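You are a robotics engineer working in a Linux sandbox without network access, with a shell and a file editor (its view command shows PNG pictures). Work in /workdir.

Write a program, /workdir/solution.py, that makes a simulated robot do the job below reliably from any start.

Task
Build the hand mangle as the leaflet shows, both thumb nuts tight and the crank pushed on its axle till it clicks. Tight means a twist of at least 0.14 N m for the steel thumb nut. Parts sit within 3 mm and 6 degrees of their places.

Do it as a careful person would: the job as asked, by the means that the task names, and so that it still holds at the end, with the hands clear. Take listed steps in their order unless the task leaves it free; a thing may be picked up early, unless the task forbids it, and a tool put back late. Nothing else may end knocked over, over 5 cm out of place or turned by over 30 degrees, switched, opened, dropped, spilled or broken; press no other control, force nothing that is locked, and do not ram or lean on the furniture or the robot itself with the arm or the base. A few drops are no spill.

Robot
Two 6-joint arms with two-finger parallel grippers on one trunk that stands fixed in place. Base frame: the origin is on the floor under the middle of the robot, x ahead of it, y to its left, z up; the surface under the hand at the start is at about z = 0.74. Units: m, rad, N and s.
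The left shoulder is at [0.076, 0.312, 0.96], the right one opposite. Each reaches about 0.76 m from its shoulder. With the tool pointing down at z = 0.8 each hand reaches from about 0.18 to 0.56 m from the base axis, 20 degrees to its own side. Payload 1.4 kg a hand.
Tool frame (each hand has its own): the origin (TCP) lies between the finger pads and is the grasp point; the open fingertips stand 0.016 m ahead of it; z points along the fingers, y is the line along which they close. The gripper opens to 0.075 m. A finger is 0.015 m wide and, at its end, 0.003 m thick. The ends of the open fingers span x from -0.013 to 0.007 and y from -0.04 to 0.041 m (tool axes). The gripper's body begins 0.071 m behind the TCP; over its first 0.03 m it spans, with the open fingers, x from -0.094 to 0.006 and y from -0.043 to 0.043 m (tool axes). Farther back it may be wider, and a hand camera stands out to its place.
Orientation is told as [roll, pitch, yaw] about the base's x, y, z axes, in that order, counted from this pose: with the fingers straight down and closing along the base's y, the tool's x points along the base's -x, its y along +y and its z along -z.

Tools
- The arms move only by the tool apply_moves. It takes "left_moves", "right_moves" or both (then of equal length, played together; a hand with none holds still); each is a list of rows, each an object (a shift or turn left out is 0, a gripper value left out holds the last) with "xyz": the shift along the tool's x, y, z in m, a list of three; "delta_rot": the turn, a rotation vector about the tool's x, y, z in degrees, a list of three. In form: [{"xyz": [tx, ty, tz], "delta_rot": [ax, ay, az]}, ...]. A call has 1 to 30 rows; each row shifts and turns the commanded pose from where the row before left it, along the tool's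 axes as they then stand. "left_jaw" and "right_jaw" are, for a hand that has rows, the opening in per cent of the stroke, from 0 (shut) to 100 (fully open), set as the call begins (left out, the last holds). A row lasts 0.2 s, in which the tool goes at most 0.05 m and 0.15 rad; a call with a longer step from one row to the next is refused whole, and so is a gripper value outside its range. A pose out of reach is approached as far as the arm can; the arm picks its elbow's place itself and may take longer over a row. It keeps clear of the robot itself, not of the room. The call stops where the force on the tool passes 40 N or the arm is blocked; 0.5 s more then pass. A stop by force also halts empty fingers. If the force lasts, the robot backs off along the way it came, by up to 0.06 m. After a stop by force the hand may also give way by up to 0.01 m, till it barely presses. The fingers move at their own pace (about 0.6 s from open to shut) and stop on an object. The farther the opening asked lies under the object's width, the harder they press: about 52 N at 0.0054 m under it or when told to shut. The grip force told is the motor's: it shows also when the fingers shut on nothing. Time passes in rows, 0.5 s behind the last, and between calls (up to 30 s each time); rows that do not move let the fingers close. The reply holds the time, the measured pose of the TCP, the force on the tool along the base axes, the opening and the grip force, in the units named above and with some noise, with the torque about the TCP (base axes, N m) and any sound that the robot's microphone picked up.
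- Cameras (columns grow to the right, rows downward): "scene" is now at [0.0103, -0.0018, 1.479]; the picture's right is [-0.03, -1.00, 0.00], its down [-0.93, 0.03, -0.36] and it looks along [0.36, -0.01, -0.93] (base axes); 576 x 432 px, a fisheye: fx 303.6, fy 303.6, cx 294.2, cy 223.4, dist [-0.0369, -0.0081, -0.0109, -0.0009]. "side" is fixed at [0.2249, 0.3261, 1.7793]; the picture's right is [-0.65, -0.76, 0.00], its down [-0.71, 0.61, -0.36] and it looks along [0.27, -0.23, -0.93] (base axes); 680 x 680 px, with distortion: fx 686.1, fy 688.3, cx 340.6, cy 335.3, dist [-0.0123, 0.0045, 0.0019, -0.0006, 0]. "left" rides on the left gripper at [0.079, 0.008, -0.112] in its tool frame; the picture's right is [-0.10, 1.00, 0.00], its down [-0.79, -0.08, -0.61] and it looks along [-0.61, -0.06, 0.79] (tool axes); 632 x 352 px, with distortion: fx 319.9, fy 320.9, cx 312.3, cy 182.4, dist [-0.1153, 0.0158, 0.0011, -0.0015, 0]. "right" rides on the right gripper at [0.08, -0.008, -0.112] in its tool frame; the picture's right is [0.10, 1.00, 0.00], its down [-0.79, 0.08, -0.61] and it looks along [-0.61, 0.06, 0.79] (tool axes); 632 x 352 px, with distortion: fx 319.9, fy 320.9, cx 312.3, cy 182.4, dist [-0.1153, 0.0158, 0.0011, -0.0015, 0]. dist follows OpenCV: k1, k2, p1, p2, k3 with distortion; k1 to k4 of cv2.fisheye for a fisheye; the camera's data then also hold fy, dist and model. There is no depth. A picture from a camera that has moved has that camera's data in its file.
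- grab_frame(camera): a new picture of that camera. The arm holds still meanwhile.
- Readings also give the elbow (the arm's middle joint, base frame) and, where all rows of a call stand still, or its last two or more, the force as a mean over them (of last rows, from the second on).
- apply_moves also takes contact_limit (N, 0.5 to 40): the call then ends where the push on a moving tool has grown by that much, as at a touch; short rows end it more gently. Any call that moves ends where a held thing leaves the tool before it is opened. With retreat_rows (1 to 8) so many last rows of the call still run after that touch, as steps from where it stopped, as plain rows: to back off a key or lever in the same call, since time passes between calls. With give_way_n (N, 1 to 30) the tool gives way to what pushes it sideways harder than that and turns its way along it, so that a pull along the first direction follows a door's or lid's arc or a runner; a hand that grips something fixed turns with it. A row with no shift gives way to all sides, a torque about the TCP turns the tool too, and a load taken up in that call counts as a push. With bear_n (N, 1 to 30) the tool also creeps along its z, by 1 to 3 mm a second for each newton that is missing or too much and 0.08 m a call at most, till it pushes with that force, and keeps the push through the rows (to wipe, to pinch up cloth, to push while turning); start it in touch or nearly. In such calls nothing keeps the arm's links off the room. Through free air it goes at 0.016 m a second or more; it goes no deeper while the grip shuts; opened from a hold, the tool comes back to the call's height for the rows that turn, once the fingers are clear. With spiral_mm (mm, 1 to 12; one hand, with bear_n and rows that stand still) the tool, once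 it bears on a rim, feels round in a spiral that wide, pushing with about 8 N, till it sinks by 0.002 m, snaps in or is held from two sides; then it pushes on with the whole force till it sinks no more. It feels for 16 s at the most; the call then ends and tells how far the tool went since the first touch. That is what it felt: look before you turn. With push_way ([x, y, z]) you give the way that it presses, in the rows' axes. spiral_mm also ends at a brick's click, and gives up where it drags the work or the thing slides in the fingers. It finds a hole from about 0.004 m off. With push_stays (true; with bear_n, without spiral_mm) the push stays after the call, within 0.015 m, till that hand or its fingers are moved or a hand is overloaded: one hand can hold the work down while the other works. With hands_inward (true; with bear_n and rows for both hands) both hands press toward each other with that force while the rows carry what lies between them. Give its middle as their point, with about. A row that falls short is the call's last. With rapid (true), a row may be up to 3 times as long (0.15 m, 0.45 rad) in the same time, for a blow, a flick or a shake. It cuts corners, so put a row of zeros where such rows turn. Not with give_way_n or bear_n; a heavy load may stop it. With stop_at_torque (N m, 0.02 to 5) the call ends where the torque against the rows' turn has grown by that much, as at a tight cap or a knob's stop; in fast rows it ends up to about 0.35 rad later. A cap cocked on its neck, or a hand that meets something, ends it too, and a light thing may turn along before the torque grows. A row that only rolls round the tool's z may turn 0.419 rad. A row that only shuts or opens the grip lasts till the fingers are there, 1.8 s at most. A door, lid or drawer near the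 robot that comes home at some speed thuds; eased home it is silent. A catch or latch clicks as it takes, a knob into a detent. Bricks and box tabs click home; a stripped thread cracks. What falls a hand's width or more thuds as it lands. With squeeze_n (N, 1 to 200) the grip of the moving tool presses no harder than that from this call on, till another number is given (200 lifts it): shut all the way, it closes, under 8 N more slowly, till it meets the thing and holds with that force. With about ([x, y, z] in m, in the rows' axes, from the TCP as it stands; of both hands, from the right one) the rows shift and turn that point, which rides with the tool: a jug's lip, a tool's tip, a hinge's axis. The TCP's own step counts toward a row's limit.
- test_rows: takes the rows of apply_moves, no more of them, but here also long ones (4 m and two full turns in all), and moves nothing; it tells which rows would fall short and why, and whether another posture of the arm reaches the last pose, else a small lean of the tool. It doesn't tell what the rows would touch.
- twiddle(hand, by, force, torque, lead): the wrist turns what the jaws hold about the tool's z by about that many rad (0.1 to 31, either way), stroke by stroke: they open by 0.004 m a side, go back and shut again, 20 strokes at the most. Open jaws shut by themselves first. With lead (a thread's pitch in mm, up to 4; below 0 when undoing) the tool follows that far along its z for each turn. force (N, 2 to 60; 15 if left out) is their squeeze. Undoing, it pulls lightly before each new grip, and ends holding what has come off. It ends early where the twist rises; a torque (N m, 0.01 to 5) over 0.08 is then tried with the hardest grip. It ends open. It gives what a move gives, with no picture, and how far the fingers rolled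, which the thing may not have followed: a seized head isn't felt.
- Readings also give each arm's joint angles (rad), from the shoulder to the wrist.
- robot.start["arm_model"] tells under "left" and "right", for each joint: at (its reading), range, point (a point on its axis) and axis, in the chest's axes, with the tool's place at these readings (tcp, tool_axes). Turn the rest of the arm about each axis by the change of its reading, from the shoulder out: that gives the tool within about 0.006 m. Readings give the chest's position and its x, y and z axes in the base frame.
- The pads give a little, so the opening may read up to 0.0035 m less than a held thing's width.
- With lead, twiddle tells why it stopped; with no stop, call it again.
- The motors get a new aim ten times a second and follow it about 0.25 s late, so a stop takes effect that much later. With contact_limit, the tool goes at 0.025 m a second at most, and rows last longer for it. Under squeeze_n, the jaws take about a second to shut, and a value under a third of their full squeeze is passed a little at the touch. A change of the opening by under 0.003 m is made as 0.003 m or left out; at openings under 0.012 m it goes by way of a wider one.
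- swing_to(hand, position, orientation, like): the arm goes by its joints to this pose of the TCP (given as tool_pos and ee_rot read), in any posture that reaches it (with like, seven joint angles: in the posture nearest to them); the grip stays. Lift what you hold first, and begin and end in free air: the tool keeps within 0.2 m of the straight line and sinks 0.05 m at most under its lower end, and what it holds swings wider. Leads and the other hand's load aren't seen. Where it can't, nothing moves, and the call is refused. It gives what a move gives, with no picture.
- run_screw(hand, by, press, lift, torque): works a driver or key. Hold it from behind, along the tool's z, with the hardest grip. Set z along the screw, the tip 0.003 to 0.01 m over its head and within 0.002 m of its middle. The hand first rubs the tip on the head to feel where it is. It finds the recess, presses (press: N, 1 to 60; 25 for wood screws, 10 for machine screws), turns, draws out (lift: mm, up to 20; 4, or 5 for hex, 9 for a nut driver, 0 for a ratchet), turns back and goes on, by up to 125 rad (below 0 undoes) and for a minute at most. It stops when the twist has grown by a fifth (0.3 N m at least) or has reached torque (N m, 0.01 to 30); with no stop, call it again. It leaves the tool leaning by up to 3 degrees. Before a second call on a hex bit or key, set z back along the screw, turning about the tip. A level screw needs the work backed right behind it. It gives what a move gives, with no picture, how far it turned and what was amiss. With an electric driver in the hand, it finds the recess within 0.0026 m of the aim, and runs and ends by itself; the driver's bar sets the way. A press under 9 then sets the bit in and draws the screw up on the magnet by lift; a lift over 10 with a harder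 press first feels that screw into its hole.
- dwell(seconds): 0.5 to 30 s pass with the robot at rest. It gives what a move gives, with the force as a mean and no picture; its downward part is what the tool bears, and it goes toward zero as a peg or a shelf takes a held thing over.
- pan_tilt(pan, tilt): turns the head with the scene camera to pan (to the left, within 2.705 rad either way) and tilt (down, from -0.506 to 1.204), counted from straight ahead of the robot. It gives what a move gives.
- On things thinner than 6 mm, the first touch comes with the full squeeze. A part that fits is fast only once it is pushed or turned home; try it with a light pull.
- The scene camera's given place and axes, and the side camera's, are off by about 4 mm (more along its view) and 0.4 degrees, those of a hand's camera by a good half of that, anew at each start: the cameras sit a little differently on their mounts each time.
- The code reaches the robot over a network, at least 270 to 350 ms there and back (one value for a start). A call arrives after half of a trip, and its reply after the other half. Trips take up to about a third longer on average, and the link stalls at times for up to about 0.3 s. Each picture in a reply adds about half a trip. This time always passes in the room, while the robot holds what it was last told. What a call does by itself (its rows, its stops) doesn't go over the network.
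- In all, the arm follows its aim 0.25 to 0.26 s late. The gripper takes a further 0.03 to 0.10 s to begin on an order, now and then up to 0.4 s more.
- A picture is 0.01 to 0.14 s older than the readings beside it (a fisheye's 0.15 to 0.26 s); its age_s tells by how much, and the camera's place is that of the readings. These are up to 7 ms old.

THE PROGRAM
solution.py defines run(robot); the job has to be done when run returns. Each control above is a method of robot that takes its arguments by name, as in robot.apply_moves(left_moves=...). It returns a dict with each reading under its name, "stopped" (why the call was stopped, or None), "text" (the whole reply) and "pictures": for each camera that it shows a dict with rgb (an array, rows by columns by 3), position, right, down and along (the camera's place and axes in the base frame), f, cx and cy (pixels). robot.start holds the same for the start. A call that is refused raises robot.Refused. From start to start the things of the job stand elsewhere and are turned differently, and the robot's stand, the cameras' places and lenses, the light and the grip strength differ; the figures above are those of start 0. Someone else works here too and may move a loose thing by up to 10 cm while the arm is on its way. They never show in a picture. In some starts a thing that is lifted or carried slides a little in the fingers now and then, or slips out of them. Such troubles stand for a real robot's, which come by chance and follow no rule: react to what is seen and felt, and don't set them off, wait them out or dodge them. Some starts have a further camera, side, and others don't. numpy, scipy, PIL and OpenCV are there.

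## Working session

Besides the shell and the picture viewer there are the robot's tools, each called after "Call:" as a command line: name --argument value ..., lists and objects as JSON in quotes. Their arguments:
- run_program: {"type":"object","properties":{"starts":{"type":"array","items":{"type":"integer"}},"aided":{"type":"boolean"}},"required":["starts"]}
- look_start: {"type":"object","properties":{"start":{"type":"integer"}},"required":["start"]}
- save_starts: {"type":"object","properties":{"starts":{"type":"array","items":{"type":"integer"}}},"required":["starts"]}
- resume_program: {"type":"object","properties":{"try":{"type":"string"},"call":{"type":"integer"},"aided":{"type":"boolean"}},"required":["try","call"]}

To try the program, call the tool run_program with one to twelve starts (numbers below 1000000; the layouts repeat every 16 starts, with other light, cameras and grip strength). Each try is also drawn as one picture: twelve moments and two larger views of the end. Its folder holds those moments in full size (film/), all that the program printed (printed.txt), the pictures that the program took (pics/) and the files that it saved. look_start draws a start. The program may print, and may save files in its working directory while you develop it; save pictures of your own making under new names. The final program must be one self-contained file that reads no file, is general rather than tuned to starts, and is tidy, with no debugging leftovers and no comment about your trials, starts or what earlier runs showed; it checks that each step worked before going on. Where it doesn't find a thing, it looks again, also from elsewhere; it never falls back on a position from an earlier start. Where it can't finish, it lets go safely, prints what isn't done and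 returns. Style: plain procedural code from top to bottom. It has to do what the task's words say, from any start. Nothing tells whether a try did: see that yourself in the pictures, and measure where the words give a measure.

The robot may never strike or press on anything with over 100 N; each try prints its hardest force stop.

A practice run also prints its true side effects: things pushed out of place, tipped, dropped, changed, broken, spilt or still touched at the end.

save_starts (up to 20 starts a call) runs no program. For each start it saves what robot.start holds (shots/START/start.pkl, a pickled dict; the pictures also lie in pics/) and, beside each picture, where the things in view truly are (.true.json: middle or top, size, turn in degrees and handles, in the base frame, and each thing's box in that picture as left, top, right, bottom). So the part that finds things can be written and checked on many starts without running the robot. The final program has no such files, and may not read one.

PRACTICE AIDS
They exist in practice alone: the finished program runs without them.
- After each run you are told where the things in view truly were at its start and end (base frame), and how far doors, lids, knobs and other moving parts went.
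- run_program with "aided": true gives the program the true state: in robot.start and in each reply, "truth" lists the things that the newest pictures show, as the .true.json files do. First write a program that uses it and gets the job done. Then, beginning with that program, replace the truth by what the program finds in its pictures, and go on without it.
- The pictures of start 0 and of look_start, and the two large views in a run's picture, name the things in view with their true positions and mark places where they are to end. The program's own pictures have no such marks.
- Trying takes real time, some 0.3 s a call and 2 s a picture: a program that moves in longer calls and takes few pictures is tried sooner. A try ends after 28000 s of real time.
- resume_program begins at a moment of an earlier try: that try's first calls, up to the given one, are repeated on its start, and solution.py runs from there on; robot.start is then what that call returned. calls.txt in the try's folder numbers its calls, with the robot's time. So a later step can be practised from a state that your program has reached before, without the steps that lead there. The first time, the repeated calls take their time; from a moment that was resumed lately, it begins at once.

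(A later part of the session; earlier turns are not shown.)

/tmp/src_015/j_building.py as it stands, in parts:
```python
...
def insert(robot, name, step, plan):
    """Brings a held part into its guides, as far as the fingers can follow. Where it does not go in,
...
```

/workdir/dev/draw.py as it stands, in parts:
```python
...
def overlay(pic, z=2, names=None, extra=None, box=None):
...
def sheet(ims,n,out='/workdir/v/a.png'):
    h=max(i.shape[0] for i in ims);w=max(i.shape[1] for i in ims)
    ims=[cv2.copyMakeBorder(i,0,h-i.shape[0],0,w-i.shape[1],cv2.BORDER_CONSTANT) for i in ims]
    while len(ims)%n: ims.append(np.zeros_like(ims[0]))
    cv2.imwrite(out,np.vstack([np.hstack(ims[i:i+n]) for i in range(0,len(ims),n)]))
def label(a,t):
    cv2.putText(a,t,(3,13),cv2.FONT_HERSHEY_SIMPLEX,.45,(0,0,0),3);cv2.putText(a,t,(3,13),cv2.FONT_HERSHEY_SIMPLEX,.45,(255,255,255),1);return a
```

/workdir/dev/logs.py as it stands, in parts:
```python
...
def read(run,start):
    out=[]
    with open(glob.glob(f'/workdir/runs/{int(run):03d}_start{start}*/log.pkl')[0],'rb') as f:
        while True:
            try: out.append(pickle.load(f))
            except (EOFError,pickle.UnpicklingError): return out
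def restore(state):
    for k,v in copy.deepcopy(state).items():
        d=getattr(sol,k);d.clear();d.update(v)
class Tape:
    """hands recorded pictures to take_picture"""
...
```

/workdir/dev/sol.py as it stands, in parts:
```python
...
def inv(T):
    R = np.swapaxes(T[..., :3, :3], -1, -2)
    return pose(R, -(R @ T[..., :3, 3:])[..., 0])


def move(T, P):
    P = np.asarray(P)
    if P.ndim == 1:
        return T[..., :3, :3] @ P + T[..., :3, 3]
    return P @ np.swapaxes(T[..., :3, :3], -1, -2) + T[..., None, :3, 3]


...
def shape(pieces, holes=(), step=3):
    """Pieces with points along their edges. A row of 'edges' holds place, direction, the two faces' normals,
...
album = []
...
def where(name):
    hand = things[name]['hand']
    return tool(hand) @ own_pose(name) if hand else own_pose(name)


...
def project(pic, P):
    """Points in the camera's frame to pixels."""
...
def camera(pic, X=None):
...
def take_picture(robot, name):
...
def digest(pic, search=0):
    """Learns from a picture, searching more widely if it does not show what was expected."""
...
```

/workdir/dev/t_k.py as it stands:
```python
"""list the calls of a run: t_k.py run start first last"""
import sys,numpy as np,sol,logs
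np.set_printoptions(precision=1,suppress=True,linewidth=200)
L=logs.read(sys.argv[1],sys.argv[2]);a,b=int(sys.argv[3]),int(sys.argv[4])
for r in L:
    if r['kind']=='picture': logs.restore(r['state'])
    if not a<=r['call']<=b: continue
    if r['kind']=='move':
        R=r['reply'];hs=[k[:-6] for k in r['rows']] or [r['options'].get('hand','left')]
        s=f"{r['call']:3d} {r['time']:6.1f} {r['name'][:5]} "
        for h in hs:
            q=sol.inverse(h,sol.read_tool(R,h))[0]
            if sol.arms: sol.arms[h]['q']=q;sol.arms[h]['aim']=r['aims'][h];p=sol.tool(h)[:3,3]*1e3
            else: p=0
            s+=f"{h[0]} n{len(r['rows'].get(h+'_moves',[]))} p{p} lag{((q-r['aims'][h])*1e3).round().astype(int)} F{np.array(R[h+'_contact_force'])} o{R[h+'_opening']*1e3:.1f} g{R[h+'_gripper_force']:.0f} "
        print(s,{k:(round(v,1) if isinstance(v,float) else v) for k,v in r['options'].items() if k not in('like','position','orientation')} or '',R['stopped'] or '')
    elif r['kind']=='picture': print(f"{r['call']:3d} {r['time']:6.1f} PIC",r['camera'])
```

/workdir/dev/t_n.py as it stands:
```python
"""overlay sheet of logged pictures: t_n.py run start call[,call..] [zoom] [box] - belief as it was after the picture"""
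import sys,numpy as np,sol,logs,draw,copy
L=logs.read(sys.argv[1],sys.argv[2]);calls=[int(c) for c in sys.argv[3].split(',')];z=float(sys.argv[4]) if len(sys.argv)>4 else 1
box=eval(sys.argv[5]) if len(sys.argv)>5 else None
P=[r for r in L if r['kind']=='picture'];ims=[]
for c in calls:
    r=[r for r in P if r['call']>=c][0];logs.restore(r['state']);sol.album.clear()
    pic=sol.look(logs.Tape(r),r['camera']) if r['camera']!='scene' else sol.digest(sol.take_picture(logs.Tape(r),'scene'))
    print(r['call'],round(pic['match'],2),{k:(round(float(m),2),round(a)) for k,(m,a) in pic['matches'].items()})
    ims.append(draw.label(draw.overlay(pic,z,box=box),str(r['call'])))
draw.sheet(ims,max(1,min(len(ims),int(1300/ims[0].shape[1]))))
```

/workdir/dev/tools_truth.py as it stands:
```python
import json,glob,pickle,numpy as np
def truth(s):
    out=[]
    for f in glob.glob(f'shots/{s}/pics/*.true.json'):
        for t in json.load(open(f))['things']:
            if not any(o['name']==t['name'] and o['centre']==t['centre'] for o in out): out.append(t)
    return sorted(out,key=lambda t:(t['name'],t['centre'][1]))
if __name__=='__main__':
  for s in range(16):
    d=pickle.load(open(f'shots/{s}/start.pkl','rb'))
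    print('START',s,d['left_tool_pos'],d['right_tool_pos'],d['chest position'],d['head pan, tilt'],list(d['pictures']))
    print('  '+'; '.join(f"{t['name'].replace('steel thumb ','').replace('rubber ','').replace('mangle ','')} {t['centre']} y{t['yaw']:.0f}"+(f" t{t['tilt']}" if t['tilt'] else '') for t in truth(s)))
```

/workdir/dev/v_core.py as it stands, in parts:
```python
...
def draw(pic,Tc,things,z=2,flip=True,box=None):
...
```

View /workdir/runs/015_start3/film.png

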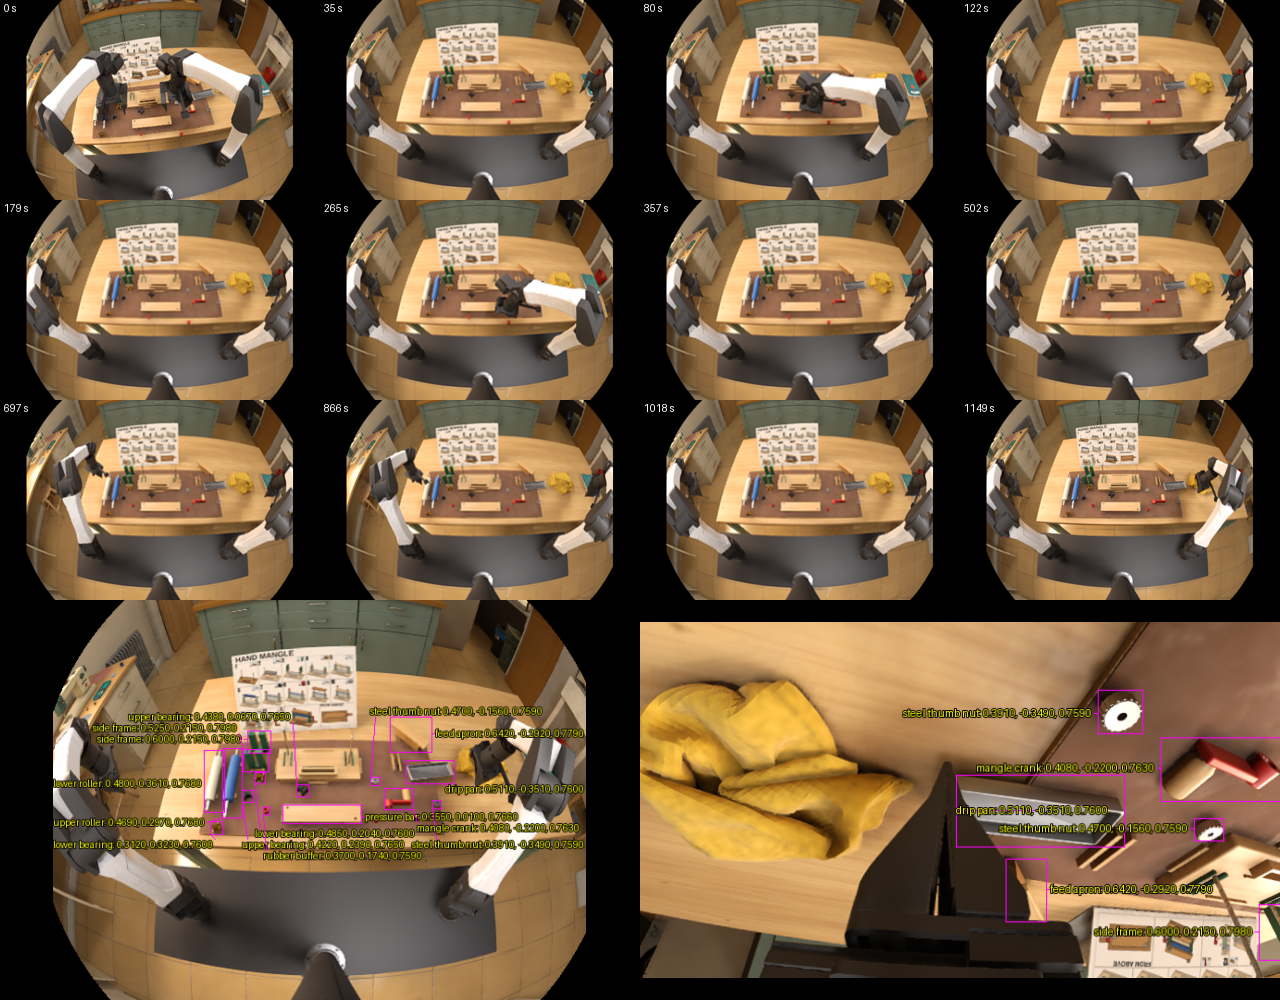

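```bash
cd /workdir; python3 - <<'E'
import sys; sys.path.insert(0,'dev')
from tools_truth import truth
import numpy as np
for s in range(16):
    T=truth(s)
    bar=[t for t in T if t['name']=='pressure bar'][0]
    o=np.array(bar['centre'])+[.19,.01,-.015]
    print(s,'O',(o*1e3).round()[:2], '; '.join(f"{t['name'].replace('steel thumb ','').replace('rubber ','').replace('mangle ','').replace('lower bearing','LB').replace('upper bearing','UB').replace('feed ','').replace('drip ','').replace('buffer','buf')} {((np.array(t['centre'])-o)*1e3).round().astype(int).tolist()} y{t['yaw']:.0f}"+(f" t{t['tilt']}" if t['tilt'] else '') for t in T if not any(k in t['name'] for k in ('roller','frame','bar','board','leaflet'))).replace(', ',','))
E
```

```text
0 O [595.  70.] pan [0,-335,9] y0; apron [0,-255,28] y0; LB [-247,40,9] y-114; LB [-71,163,9] y48; crank [-137,-240,12] y-90 t90; buf [-131,-99,8] y147; buf [-102,39,8] y-171; nut [-131,-396,0] y-114 t53; nut [-211,-218,8] y179; UB [-226,161,14] y-175; UB [-154,213,14] y85
1 O [595. -30.] pan [0,-335,9] y0; apron [-3,-203,28] y163; LB [-111,77,9] y-165; LB [-262,119,5] y104 t42; crank [-137,-240,12] y-90 t90; buf [59,-405,-3] y138; buf [-167,-315,8] y119; nut [-129,-369,8] y-27; nut [-167,-160,8] y-26; UB [-248,-125,14] y-168; UB [-71,223,14] y47
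2 O [595. -30.] pan [94,-350,9] y-26; apron [0,-255,28] y0; LB [-261,173,4] y-99 t40; LB [-240,253,9] y-58; crank [-137,-240,12] y-90 t90; buf [-59,-384,8] y-135; buf [-118,111,8] y-118; nut [-190,-312,8] y61; nut [-267,-280,1] y94 t90; UB [-263,-62,8] y53 t34; UB [-266,-13,7] y8 t29
3 O [545.  20.] pan [-34,-371,9] y99; apron [97,-312,28] y41; LB [-60,184,9] y82; LB [-233,303,9] y-64; crank [-137,-240,12] y-90 t90; buf [-279,-169,-3] y68 t180; buf [-249,58,8] y68; nut [-154,-369,8] y50; nut [-75,-176,8] y-5; UB [-107,47,14] y-130; UB [-123,219,14] y-62
4 O [545. -30.] pan [86,-362,9] y-172; apron [79,-236,28] y89; LB [-119,72,9] y31; LB [-261,87,4] y144 t39; crank [-137,-240,12] y-90 t90; buf [-115,-399,-3] y-16; buf [-117,-96,8] y101; nut [-248,-167,8] y129; nut [-53,-158,8] y94; UB [-100,228,14] y-170; UB [-232,267,14] y82
5 O [545.  20.] pan [62,-363,9] y1; apron [0,-255,28] y0; LB [-248,31,9] y176; LB [-152,131,9] y9; crank [-137,-240,12] y-90 t90; buf [-270,-324,-3] y91; buf [-168,-322,8] y47; nut [-266,-187,1] y-88 t90; nut [-261,-124,0] y-155 t54; UB [-177,204,14] y-7; UB [-275,217,3] y26
6 O [595. -80.] pan [47,-374,9] y-147; apron [-8,-210,28] y-9; LB [-122,-93,9] y-164; LB [-248,47,9] y-88; crank [-137,-240,12] y-90 t90; buf [-78,-304,8] y-29; buf [-262,-236,-3] y129; nut [-188,-400,1] y180 t90; nut [-139,-371,8] y175; UB [-131,37,14] y18; UB [-88,217,14] y-89
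7 O [545.  20.] pan [0,-335,9] y0; apron [0,-255,28] y0; LB [-130,88,9] y-150; LB [-197,175,9] y12; crank [-137,-240,12] y-90 t90; buf [-204,-271,8] y14; buf [-150,-148,8] y-1; nut [-164,-378,8] y159; nut [-65,-203,8] y-69; UB [-247,-58,14] y-26; UB [-132,43,14] y91
8 O [595.  70.] pan [-39,-364,9] y-158; apron [29,-195,28] y-23; LB [-247,29,9] y134; LB [-270,152,-2] y100; crank [-137,-240,12] y-90 t90; buf [-243,-281,8] y-77; buf [-140,-95,8] y176; nut [-180,-344,8] y-76; nut [-266,-62,-3] y-70; UB [-189,171,14] y-85; UB [-263,262,8] y-124 t34
9 O [545.  20.] pan [-31,-335,9] y-4; apron [0,-255,28] y0; LB [-61,189,9] y-121; LB [-235,285,9] y-108; crank [-137,-240,12] y-90 t90; buf [-266,-117,-3] y-115; buf [-116,35,8] y114; nut [-266,-372,-3] y99; nut [-112,-101,8] y-38; UB [-259,160,8] y-90 t50; UB [-249,235,14] y-160
10 O [545.  20.] pan [20,-367,9] y35; apron [0,-255,28] y0; LB [-110,-27,9] y6; LB [-235,308,9] y13; crank [-137,-240,12] y-90 t90; buf [-265,-91,-2] y97 t82; buf [-270,29,-3] y142; nut [-151,-349,8] y18; nut [-263,-286,0] y52 t45; UB [-246,-165,14] y6; UB [-244,117,14] y3
11 O [545. -30.] pan [3,-375,9] y-76; apron [0,-255,28] y0; LB [-266,37,-2] y6; LB [-62,212,9] y18; crank [-137,-240,12] y-90 t90; buf [-141,-329,8] y-2; buf [-261,-95,-3] y-145; nut [-264,-293,0] y100 t45; nut [-135,-121,8] y166; UB [-108,32,14] y-131; UB [-269,173,7] y-133 t29
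12 O [595.  70.] pan [42,-377,9] y-125; apron [0,-255,28] y0; LB [-198,179,9] y-58; LB [-246,190,9] y-99; crank [-137,-240,12] y-90 t90; buf [-172,-400,-2] y-162 t82; buf [-133,96,8] y-99; nut [-143,-348,8] y120; nut [-213,-345,8] y170; UB [-249,-59,14] y174; UB [-264,56,8] y-142 t34
13 O [545.  70.] pan [10,-349,9] y-166; apron [0,-255,28] y0; LB [-131,-48,9] y-118; LB [-114,19,9] y-85; crank [-137,-240,12] y-90 t90; buf [-239,-254,8] y18; buf [-97,-172,8] y-16; nut [-131,-335,8] y-71; nut [-207,-203,8] y152; UB [-263,46,8] y148 t34; UB [-159,223,14] y-149
14 O [595. -30.] pan [67,-354,9] y-160; apron [-13,-184,28] y5; LB [-126,-60,9] y-88; LB [-269,117,3] y39 t27; crank [-137,-240,12] y-90 t90; buf [-226,-201,8] y31; buf [-112,101,8] y173; nut [-96,-337,8] y-80; nut [-265,-119,0] y119 t45; UB [-236,210,14] y-7; UB [-262,262,8] y-102 t34
15 O [545.  20.] pan [0,-335,9] y0; apron [0,-255,28] y0; LB [-244,225,9] y-38; LB [-260,269,5] y-153 t44; crank [-137,-240,12] y-90 t90; buf [-114,-334,8] y-56; buf [-271,-287,-2] y61 t98; nut [-213,-402,-3] y109; nut [-170,-339,8] y-94; UB [-269,-29,3] y-7; UB [-121,48,14] y173
```

```bash
cd /workdir/dev; cat logs.py draw.py; python3 t_k.py 015 0 740 756 | cut -c1-170; python3 t_n.py 015 0 745,746 1.9
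```

```text
import pickle,glob,numpy as np,copy
import sol
def read(run,start):
    out=[]
    with open(glob.glob(f'/workdir/runs/{int(run):03d}_start{start}*/log.pkl')[0],'rb') as f:
        while True:
            try: out.append(pickle.load(f))
            except (EOFError,pickle.UnpicklingError): return out
def restore(state):
    for k,v in copy.deepcopy(state).items():
        d=getattr(sol,k);d.clear();d.update(v)
class Tape:
    """hands recorded pictures to take_picture"""
    def __init__(s,rec=None): s.rec=rec
    def grab_frame(s,camera): return s.rec['reply']
    def pan_tilt(s,**k): return s.last
    def dwell(s,**k): return s.last
def replay(L):
    """re-runs the belief over a survey log; yields each hand picture before it is digested"""
    sol.begin(L[0]['reply']);tape=Tape()
    for rec in L[1:]:
        if rec['kind']=='move':
            sol.note(rec['reply']);tape.last=rec['reply']
            for h,a in rec['aims'].items(): sol.arms[h]['aim']=a
        elif rec['kind']=='picture':
            tape.rec=rec
            if rec['camera']=='scene': sol.find_board(tape)
            else: yield sol.take_picture(tape,rec['camera'])
NAMES={'drip pan':'pan','side frame':'frame','lower bearing':'lower_bearing','upper bearing':'upper_bearing','rubber buffer':'buffer','lower roller':'lower_roller','upper roller':'upper_roller','pressure bar':'bar','feed apron':'apron','steel thumb nut':'nut','mangle crank':'crank'}
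def layout(s):
    """true middles on the board at the start: (kind, middle, yaw, tilt), and the board origin"""
    import json
    out=[]
    for f in glob.glob(f'/workdir/shots/{s%16}/pics/*.true.json'):
        for t in json.load(open(f))['things']:
            if t['name'] in NAMES and not any(o['centre']==t['centre'] for o in out): out.append(t)
    o=np.array([t['centre'] for t in out if t['name']=='pressure bar'][0])+[.19,.01,-.015]
    return [(NAMES[t['name']],np.array(t['centre'])-o,t['yaw'],t['tilt']) for t in out],o
import cv2, numpy as np
import sol
def overlay(pic, z=2, names=None, extra=None, box=None):
    a=cv2.resize(pic['rgb'][...,::-1],None,fx=z,fy=z,interpolation=cv2.INTER_CUBIC)
    posed=sol.bodies(pic)
    if extra: posed.update(extra)
    seen=sol.visible_edges(pic,posed,names or [n for n in posed if n!='palm'])
    for n,i in seen.items():
        uv=sol.project(pic,sol.move(posed[n][1],posed[n][0]['edges'][i,:3]))
        col=(0,255,255) if extra and n in extra else (255,255,0)
        for u,v in ((uv+.5)*z-.5).round().astype(int): a[v:v+1+(z>2),u:u+1+(z>2)]=col
    a=a[::-1,::-1] if pic['hand'] else a
    if box is not None: a=a[max(0,int(box[1]*z)):int(box[3]*z),max(0,int(box[0]*z)):int(box[2]*z)]
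    return np.ascontiguousarray(a)
def sheet(ims,n,out='/workdir/v/a.png'):
    h=max(i.shape[0] for i in ims);w=max(i.shape[1] for i in ims)
    ims=[cv2.copyMakeBorder(i,0,h-i.shape[0],0,w-i.shape[1],cv2.BORDER_CONSTANT) for i in ims]
    while len(ims)%n: ims.append(np.zeros_like(ims[0]))
    cv2.imwrite(out,np.vstack([np.hstack(ims[i:i+n]) for i in range(0,len(ims),n)]))
def label(a,t):
    cv2.putText(a,t,(3,13),cv2.FONT_HERSHEY_SIMPLEX,.45,(0,0,0),3);cv2.putText(a,t,(3,13),cv2.FONT_HERSHEY_SIMPLEX,.45,(255,255,255),1);return a
740 1849.1 PIC right
741 1852.2 apply l n5 p[ -3.8  23.7 121.4] lag[ -1  -3   7  49  11 -12] F[ 0.3  0.1 -1.9] o33.4 g52   
742 1854.0 apply l n5 p[ -1.   23.4 119.2] lag[  0 -33 -12  81  41   4] F[-5.2  3.7  6.2] o33.4 g52   
743 1855.9 apply l n5 p[ -4.5  23.9 118.7] lag[  2 -29   5  -9  17   5] F[-4.1  0.2  2.3] o33.4 g52   
744 1857.7 apply l n5 p[ -4.4  24.7 117. ] lag[  6 -49 -30  -1   2  -6] F[-4.2 -0.7  8.8] o33.4 g52   
745 1859.5 apply l n5 p[ -0.6  23.4 118. ] lag[  6 -30 -16  83  56 -16] F[-4.8  1.6  6.5] o33.4 g52   
746 1861.5 apply l n5 p[ -4.3  24.2 117.5] lag[  7 -29   1  -2  29 -10] F[-5.1 -0.3  4.6] o33.4 g52   
747 1863.3 apply l n5 p[ -3.8  25.  116.1] lag[ 10 -51 -29  -3  15  -5] F[-5.4 -1.2  9.2] o33.4 g52   
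748 1865.1 apply l n5 p[ -2.8  26.5 113.7] lag[ 14 -74 -43 -41  14  -5] F[-5.4 -1.4 14.7] o33.4 g52   
749 1866.9 apply l n5 p[  0.4  23.9 117.6] lag[  5 -30 -12  72  60 -25] F[-4.9  1.2  7. ] o33.4 g51   
750 1868.8 apply l n5 p[ -2.9  24.4 117.4] lag[  6 -29   2 -12  30 -17] F[-5.8 -0.8  5.7] o33.4 g52   
751 1870.6 apply l n5 p[ -3.3  25.3 116.5] lag[  7 -50 -32  -3   9 -10] F[-4.4 -1.8  8.4] o33.4 g52   
752 1872.5 apply l n5 p[ -3.1  26.5 114.1] lag[ 11 -71 -46 -36   4 -11] F[-5.9 -2.2 13.3] o33.4 g52   
753 1874.5 apply l n6 p[ -3.8  23.  122.7] lag[  7  55  22  17  48 -17] F[ 1.7 -0.5 -5.8] o33.4 g52   
754 1874.5 PIC left
755 1874.5 PIC right
756 1877.6 apply l n5 p[ -0.2  20.  119.1] lag[  7 -28 -15  76  43 -14] F[-6.3  1.   9.9] o33.4 g52   
754 0.76 {'board': (0.85, 45), 'base': (0.86, 73), 'frame_1': (0.59, 27), 'lower_roller': (0.4, 23), 'upper_roller': (0.86, 78), 'bar': (0.89, 23), 'pan': (0.93, 38), 'apron': (0.82, 27), 'upper_bearing_1': (0.68, 86), 'upper_bearing_2': (0.79, 14), 'buffer_2': (0.83, 53)}
754 0.76 {'board': (0.85, 45), 'base': (0.86, 73), 'frame_1': (0.59, 27), 'lower_roller': (0.4, 23), 'upper_roller': (0.86, 78), 'bar': (0.89, 23), 'pan': (0.93, 38), 'apron': (0.82, 27), 'upper_bearing_1': (0.68, 86), 'upper_bearing_2': (0.79, 14), 'buffer_2': (0.83, 53)}
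```

```bash
cd /workdir/dev; python3 t_n.py 015 0 754,755 1.9 >/dev/null
```

```text
(no output)
```

View /workdir/v/a.png

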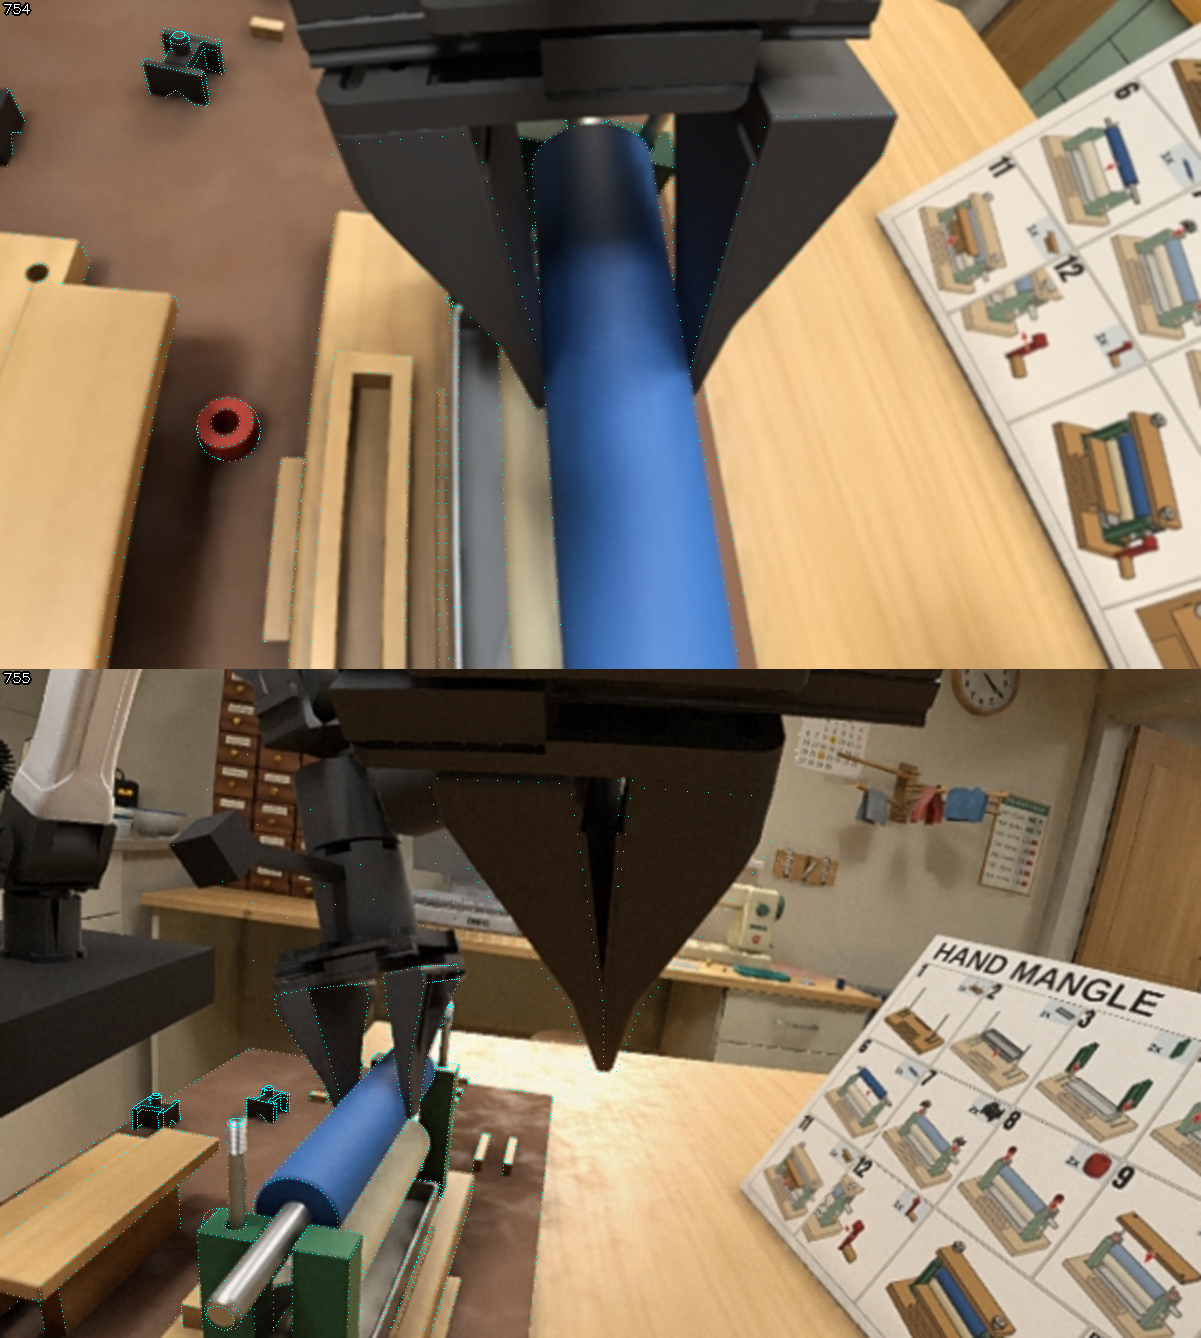

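```bash
cd /workdir/dev; python3 t_k.py 015 0 426 450 | cut -c1-120; python3 t_n.py 015 0 430,439,440,447,448 1.0 | cut -c1-200
```

```text
426 1142.6 PIC scene
427 1148.1 apply l n11 p[-180.4  475.3  256.5] lag[ 7 18  7 -7 15 -9] F[-0.1 -0.5 -0.5] o58.3 g0   
428 1150.6 apply r n8 p[ -46.2 -334.5   73.4] lag[  6 -23  20 -14  10  13] F[-2.7  0.4  0.5] o41.4 g0   
429 1153.6 apply r n11 p[ -53.9 -335.9   52. ] lag[  0 -15 -12  10  -7  -9] F[-0.3  0.4  1. ] o69.3 g0  {'right_jaw': 92
430 1153.6 PIC right
431 1157.6 apply r n13 p[ -57.4 -337.1   27.3] lag[ -4 -17 -13  14  -7 -12] F[-0.8  0.1  1.1] o69.3 g0   
432 1161.4 apply r n15 p[ -58.  -334.6   26. ] lag[ -3 -18 -10  10 -10  -9] F[ 0.  -0.1  1.1] o69.3 g0   
433 1163.7 apply r n6 p[ -57.9 -334.3   25.5] lag[ -2 -20  -6   4  -8  -8] F[ 1.  -0.9  4.4] o55.3 g52  {'right_jaw': 0.
434 1165.7 apply r n6 p[ -58.4 -334.3   58.6] lag[ -3  25  14  -9 -11  -9] F[ 0.  -1.7 -2.3] o55.3 g52   
435 1170.9 apply r n21 p[  1.8 -56.   81.9] lag[ -3 -32  44 -17 -12   8] F[-1.8 -2.4 -0.4] o55.3 g52   
436 1176.2 apply l n20 p[-103.8  150.2  109.1] lag[ -9 -15  -9  11  16  15] F[0.4 0.3 1.3] o58.3 g0   
437 1178.2 apply l n4 p[-104.1  149.1  108. ] lag[ -6 -15  -4   4  15  10] F[ 0.  -0.3  1. ] o0.0 g40  {'left_jaw': 0.0}
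438 1178.2 PIC right
439 1178.2 PIC left
440 1183.0 apply r n10 p[ -2.8 -61.7  54.5] lag[ -3 -18  -6   7 -15  -9] F[ 0.  -0.1 -0.5] o55.3 g52   
441 1186.2 apply r n12 p[  2.1 -57.6  60.3] lag[ -4  -9 -21  11 -11  -9] F[ 0.3  0.3 -0.4] o55.3 g52   
442 1189.3 apply r n11 p[ -1.4 -60.1  59.8] lag[ -4  -9 -16  15 -13  -9] F[-0.2 -1.4 -0.6] o55.3 g51   
443 1189.3 PIC right
444 1189.3 PIC left
445 1194.8 apply r n13 p[  4.  -51.1  63.1] lag[ -4 -17 -16   9 -12  -5] F[-1.  -0.6  0.3] o55.3 g52   
446 1198.1 apply r n12 p[  2.4 -53.3  59.7] lag[ -4 -13 -25  17 -12  -5] F[-0.7  0.9 -0.1] o55.3 g52   
447 1198.1 PIC right
448 1198.1 PIC left
449 1201.7 apply r n5 p[  2.4 -53.1  51. ] lag[ -3 -23 -21  20 -11  -5] F[ 0.1 -1.2  2.5] o55.3 g52   
450 1203.6 apply r n5 p[  1.7 -53.4  49.9] lag[ -3 -41 -27  16  -5  -3] F[-1.9 -1.4  7.3] o55.3 g52   
430 0.73 {'board': (0.83, 86), 'base': (0.81, 13), 'pan': (0.67, 105), 'crank': (0.8, 34), 'nut_1': (0.78, 35)}
439 0.73 {'board': (0.6, 138), 'base': (0.7, 156), 'frame_1': (0.79, 84), 'bar': (0.89, 104), 'pan': (0.22, 102), 'apron': (0.83, 53), 'crank': (0.74, 14), 'nut_1': (0.57, 13), 'buffer_1': (0.56, 8), 
443 0.68 {'board': (0.68, 49), 'base': (0.47, 94), 'bar': (0.95, 54), 'pan': (0.69, 87), 'apron': (0.76, 51), 'buffer_1': (0.81, 59)}
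447 0.74 {'board': (0.93, 32), 'base': (0.57, 118), 'bar': (0.9, 52), 'pan': (0.38, 79), 'apron': (0.82, 39), 'buffer_1': (0.89, 59)}
448 0.74 {'board': (0.59, 115), 'base': (0.7, 129), 'frame_1': (0.79, 84), 'bar': (0.92, 104), 'pan': (0.56, 113), 'apron': (0.82, 54), 'crank': (0.74, 14), 'nut_1': (0.6, 13), 'buffer_1': (0.75, 8), 
```

View /workdir/v/a.png

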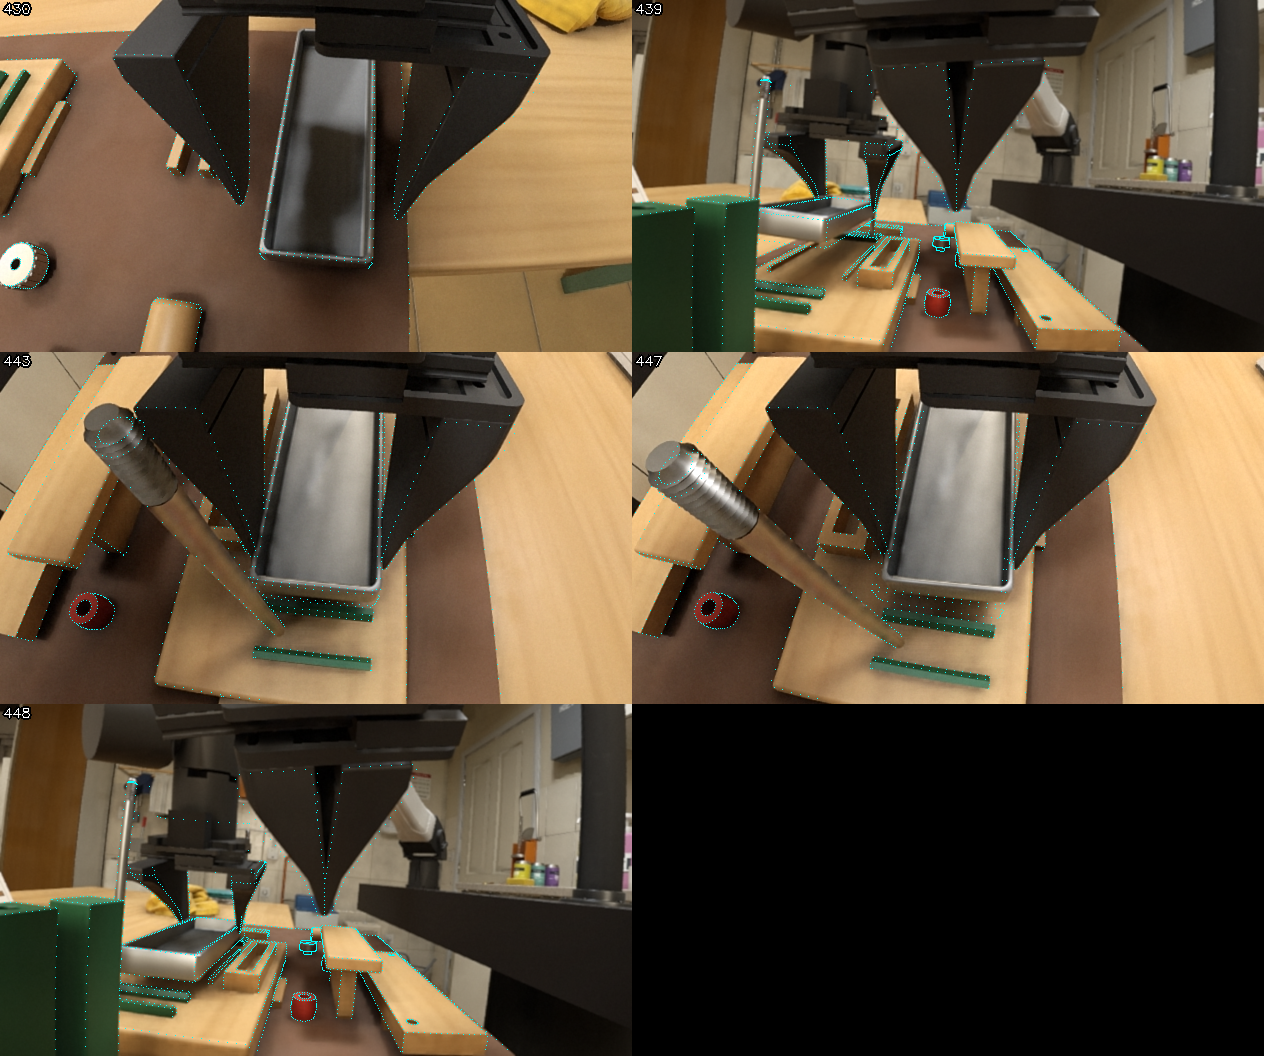

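```bash
cd /workdir/dev; cat > t_z.py <<'E'
"""zoomed overlays round a thing: t_z.py zoom half name point run:start:call ..."""
import sys,numpy as np,sol,logs,draw,cv2
from sol import *
z=float(sys.argv[1]);hw,hh=eval(sys.argv[2]);name=sys.argv[3];pt=np.array(eval(sys.argv[4]))*1e-3;ims=[];cache={}
for a in sys.argv[5:]:
    run,s,c=a.split(':')
    if (run,s) not in cache: cache={(run,s):[r for r in logs.read(run,s) if r['kind']=='picture']}
    r=[r for r in cache[run,s] if r['call']>=int(c)][0];logs.restore(r['state']);album.clear()
    pic=digest(take_picture(logs.Tape(r),r['camera']))
    P=move(inv(camera(pic))@where(name),np.array([pt,pt*[-1,-1,1]]));P=P[np.linalg.norm(P,axis=1).argmin()]
    u,v=project(pic,P);u,v=np.clip(631-u,hw,632-hw),np.clip(351-v,hh,352-hh)
    print(a,r['camera'],np.round(pic['matches'].get(name,(0,0)),2))
    ims.append(draw.label(draw.overlay(pic,z,names=[name],box=(u-hw,v-hh,u+hw,v+hh)),a))
draw.sheet(ims,max(1,min(len(ims),int(1300/ims[0].shape[1]))))
E
python3 t_z.py 4 80,50 pan 0,80,9 015:0:430 015:0:439 015:0:570 015:0:571 015:6:252 015:6:253
```

```text
015:0:430 right [  0.67 105.38]
015:0:439 left [  0.22 101.81]
015:0:570 right [ 0.73 85.39]
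015:0:571 left [  0.51 109.63]
015:6:252 right [ 0.66 85.7 ]
015:6:253 left [  0.71 114.41]
```

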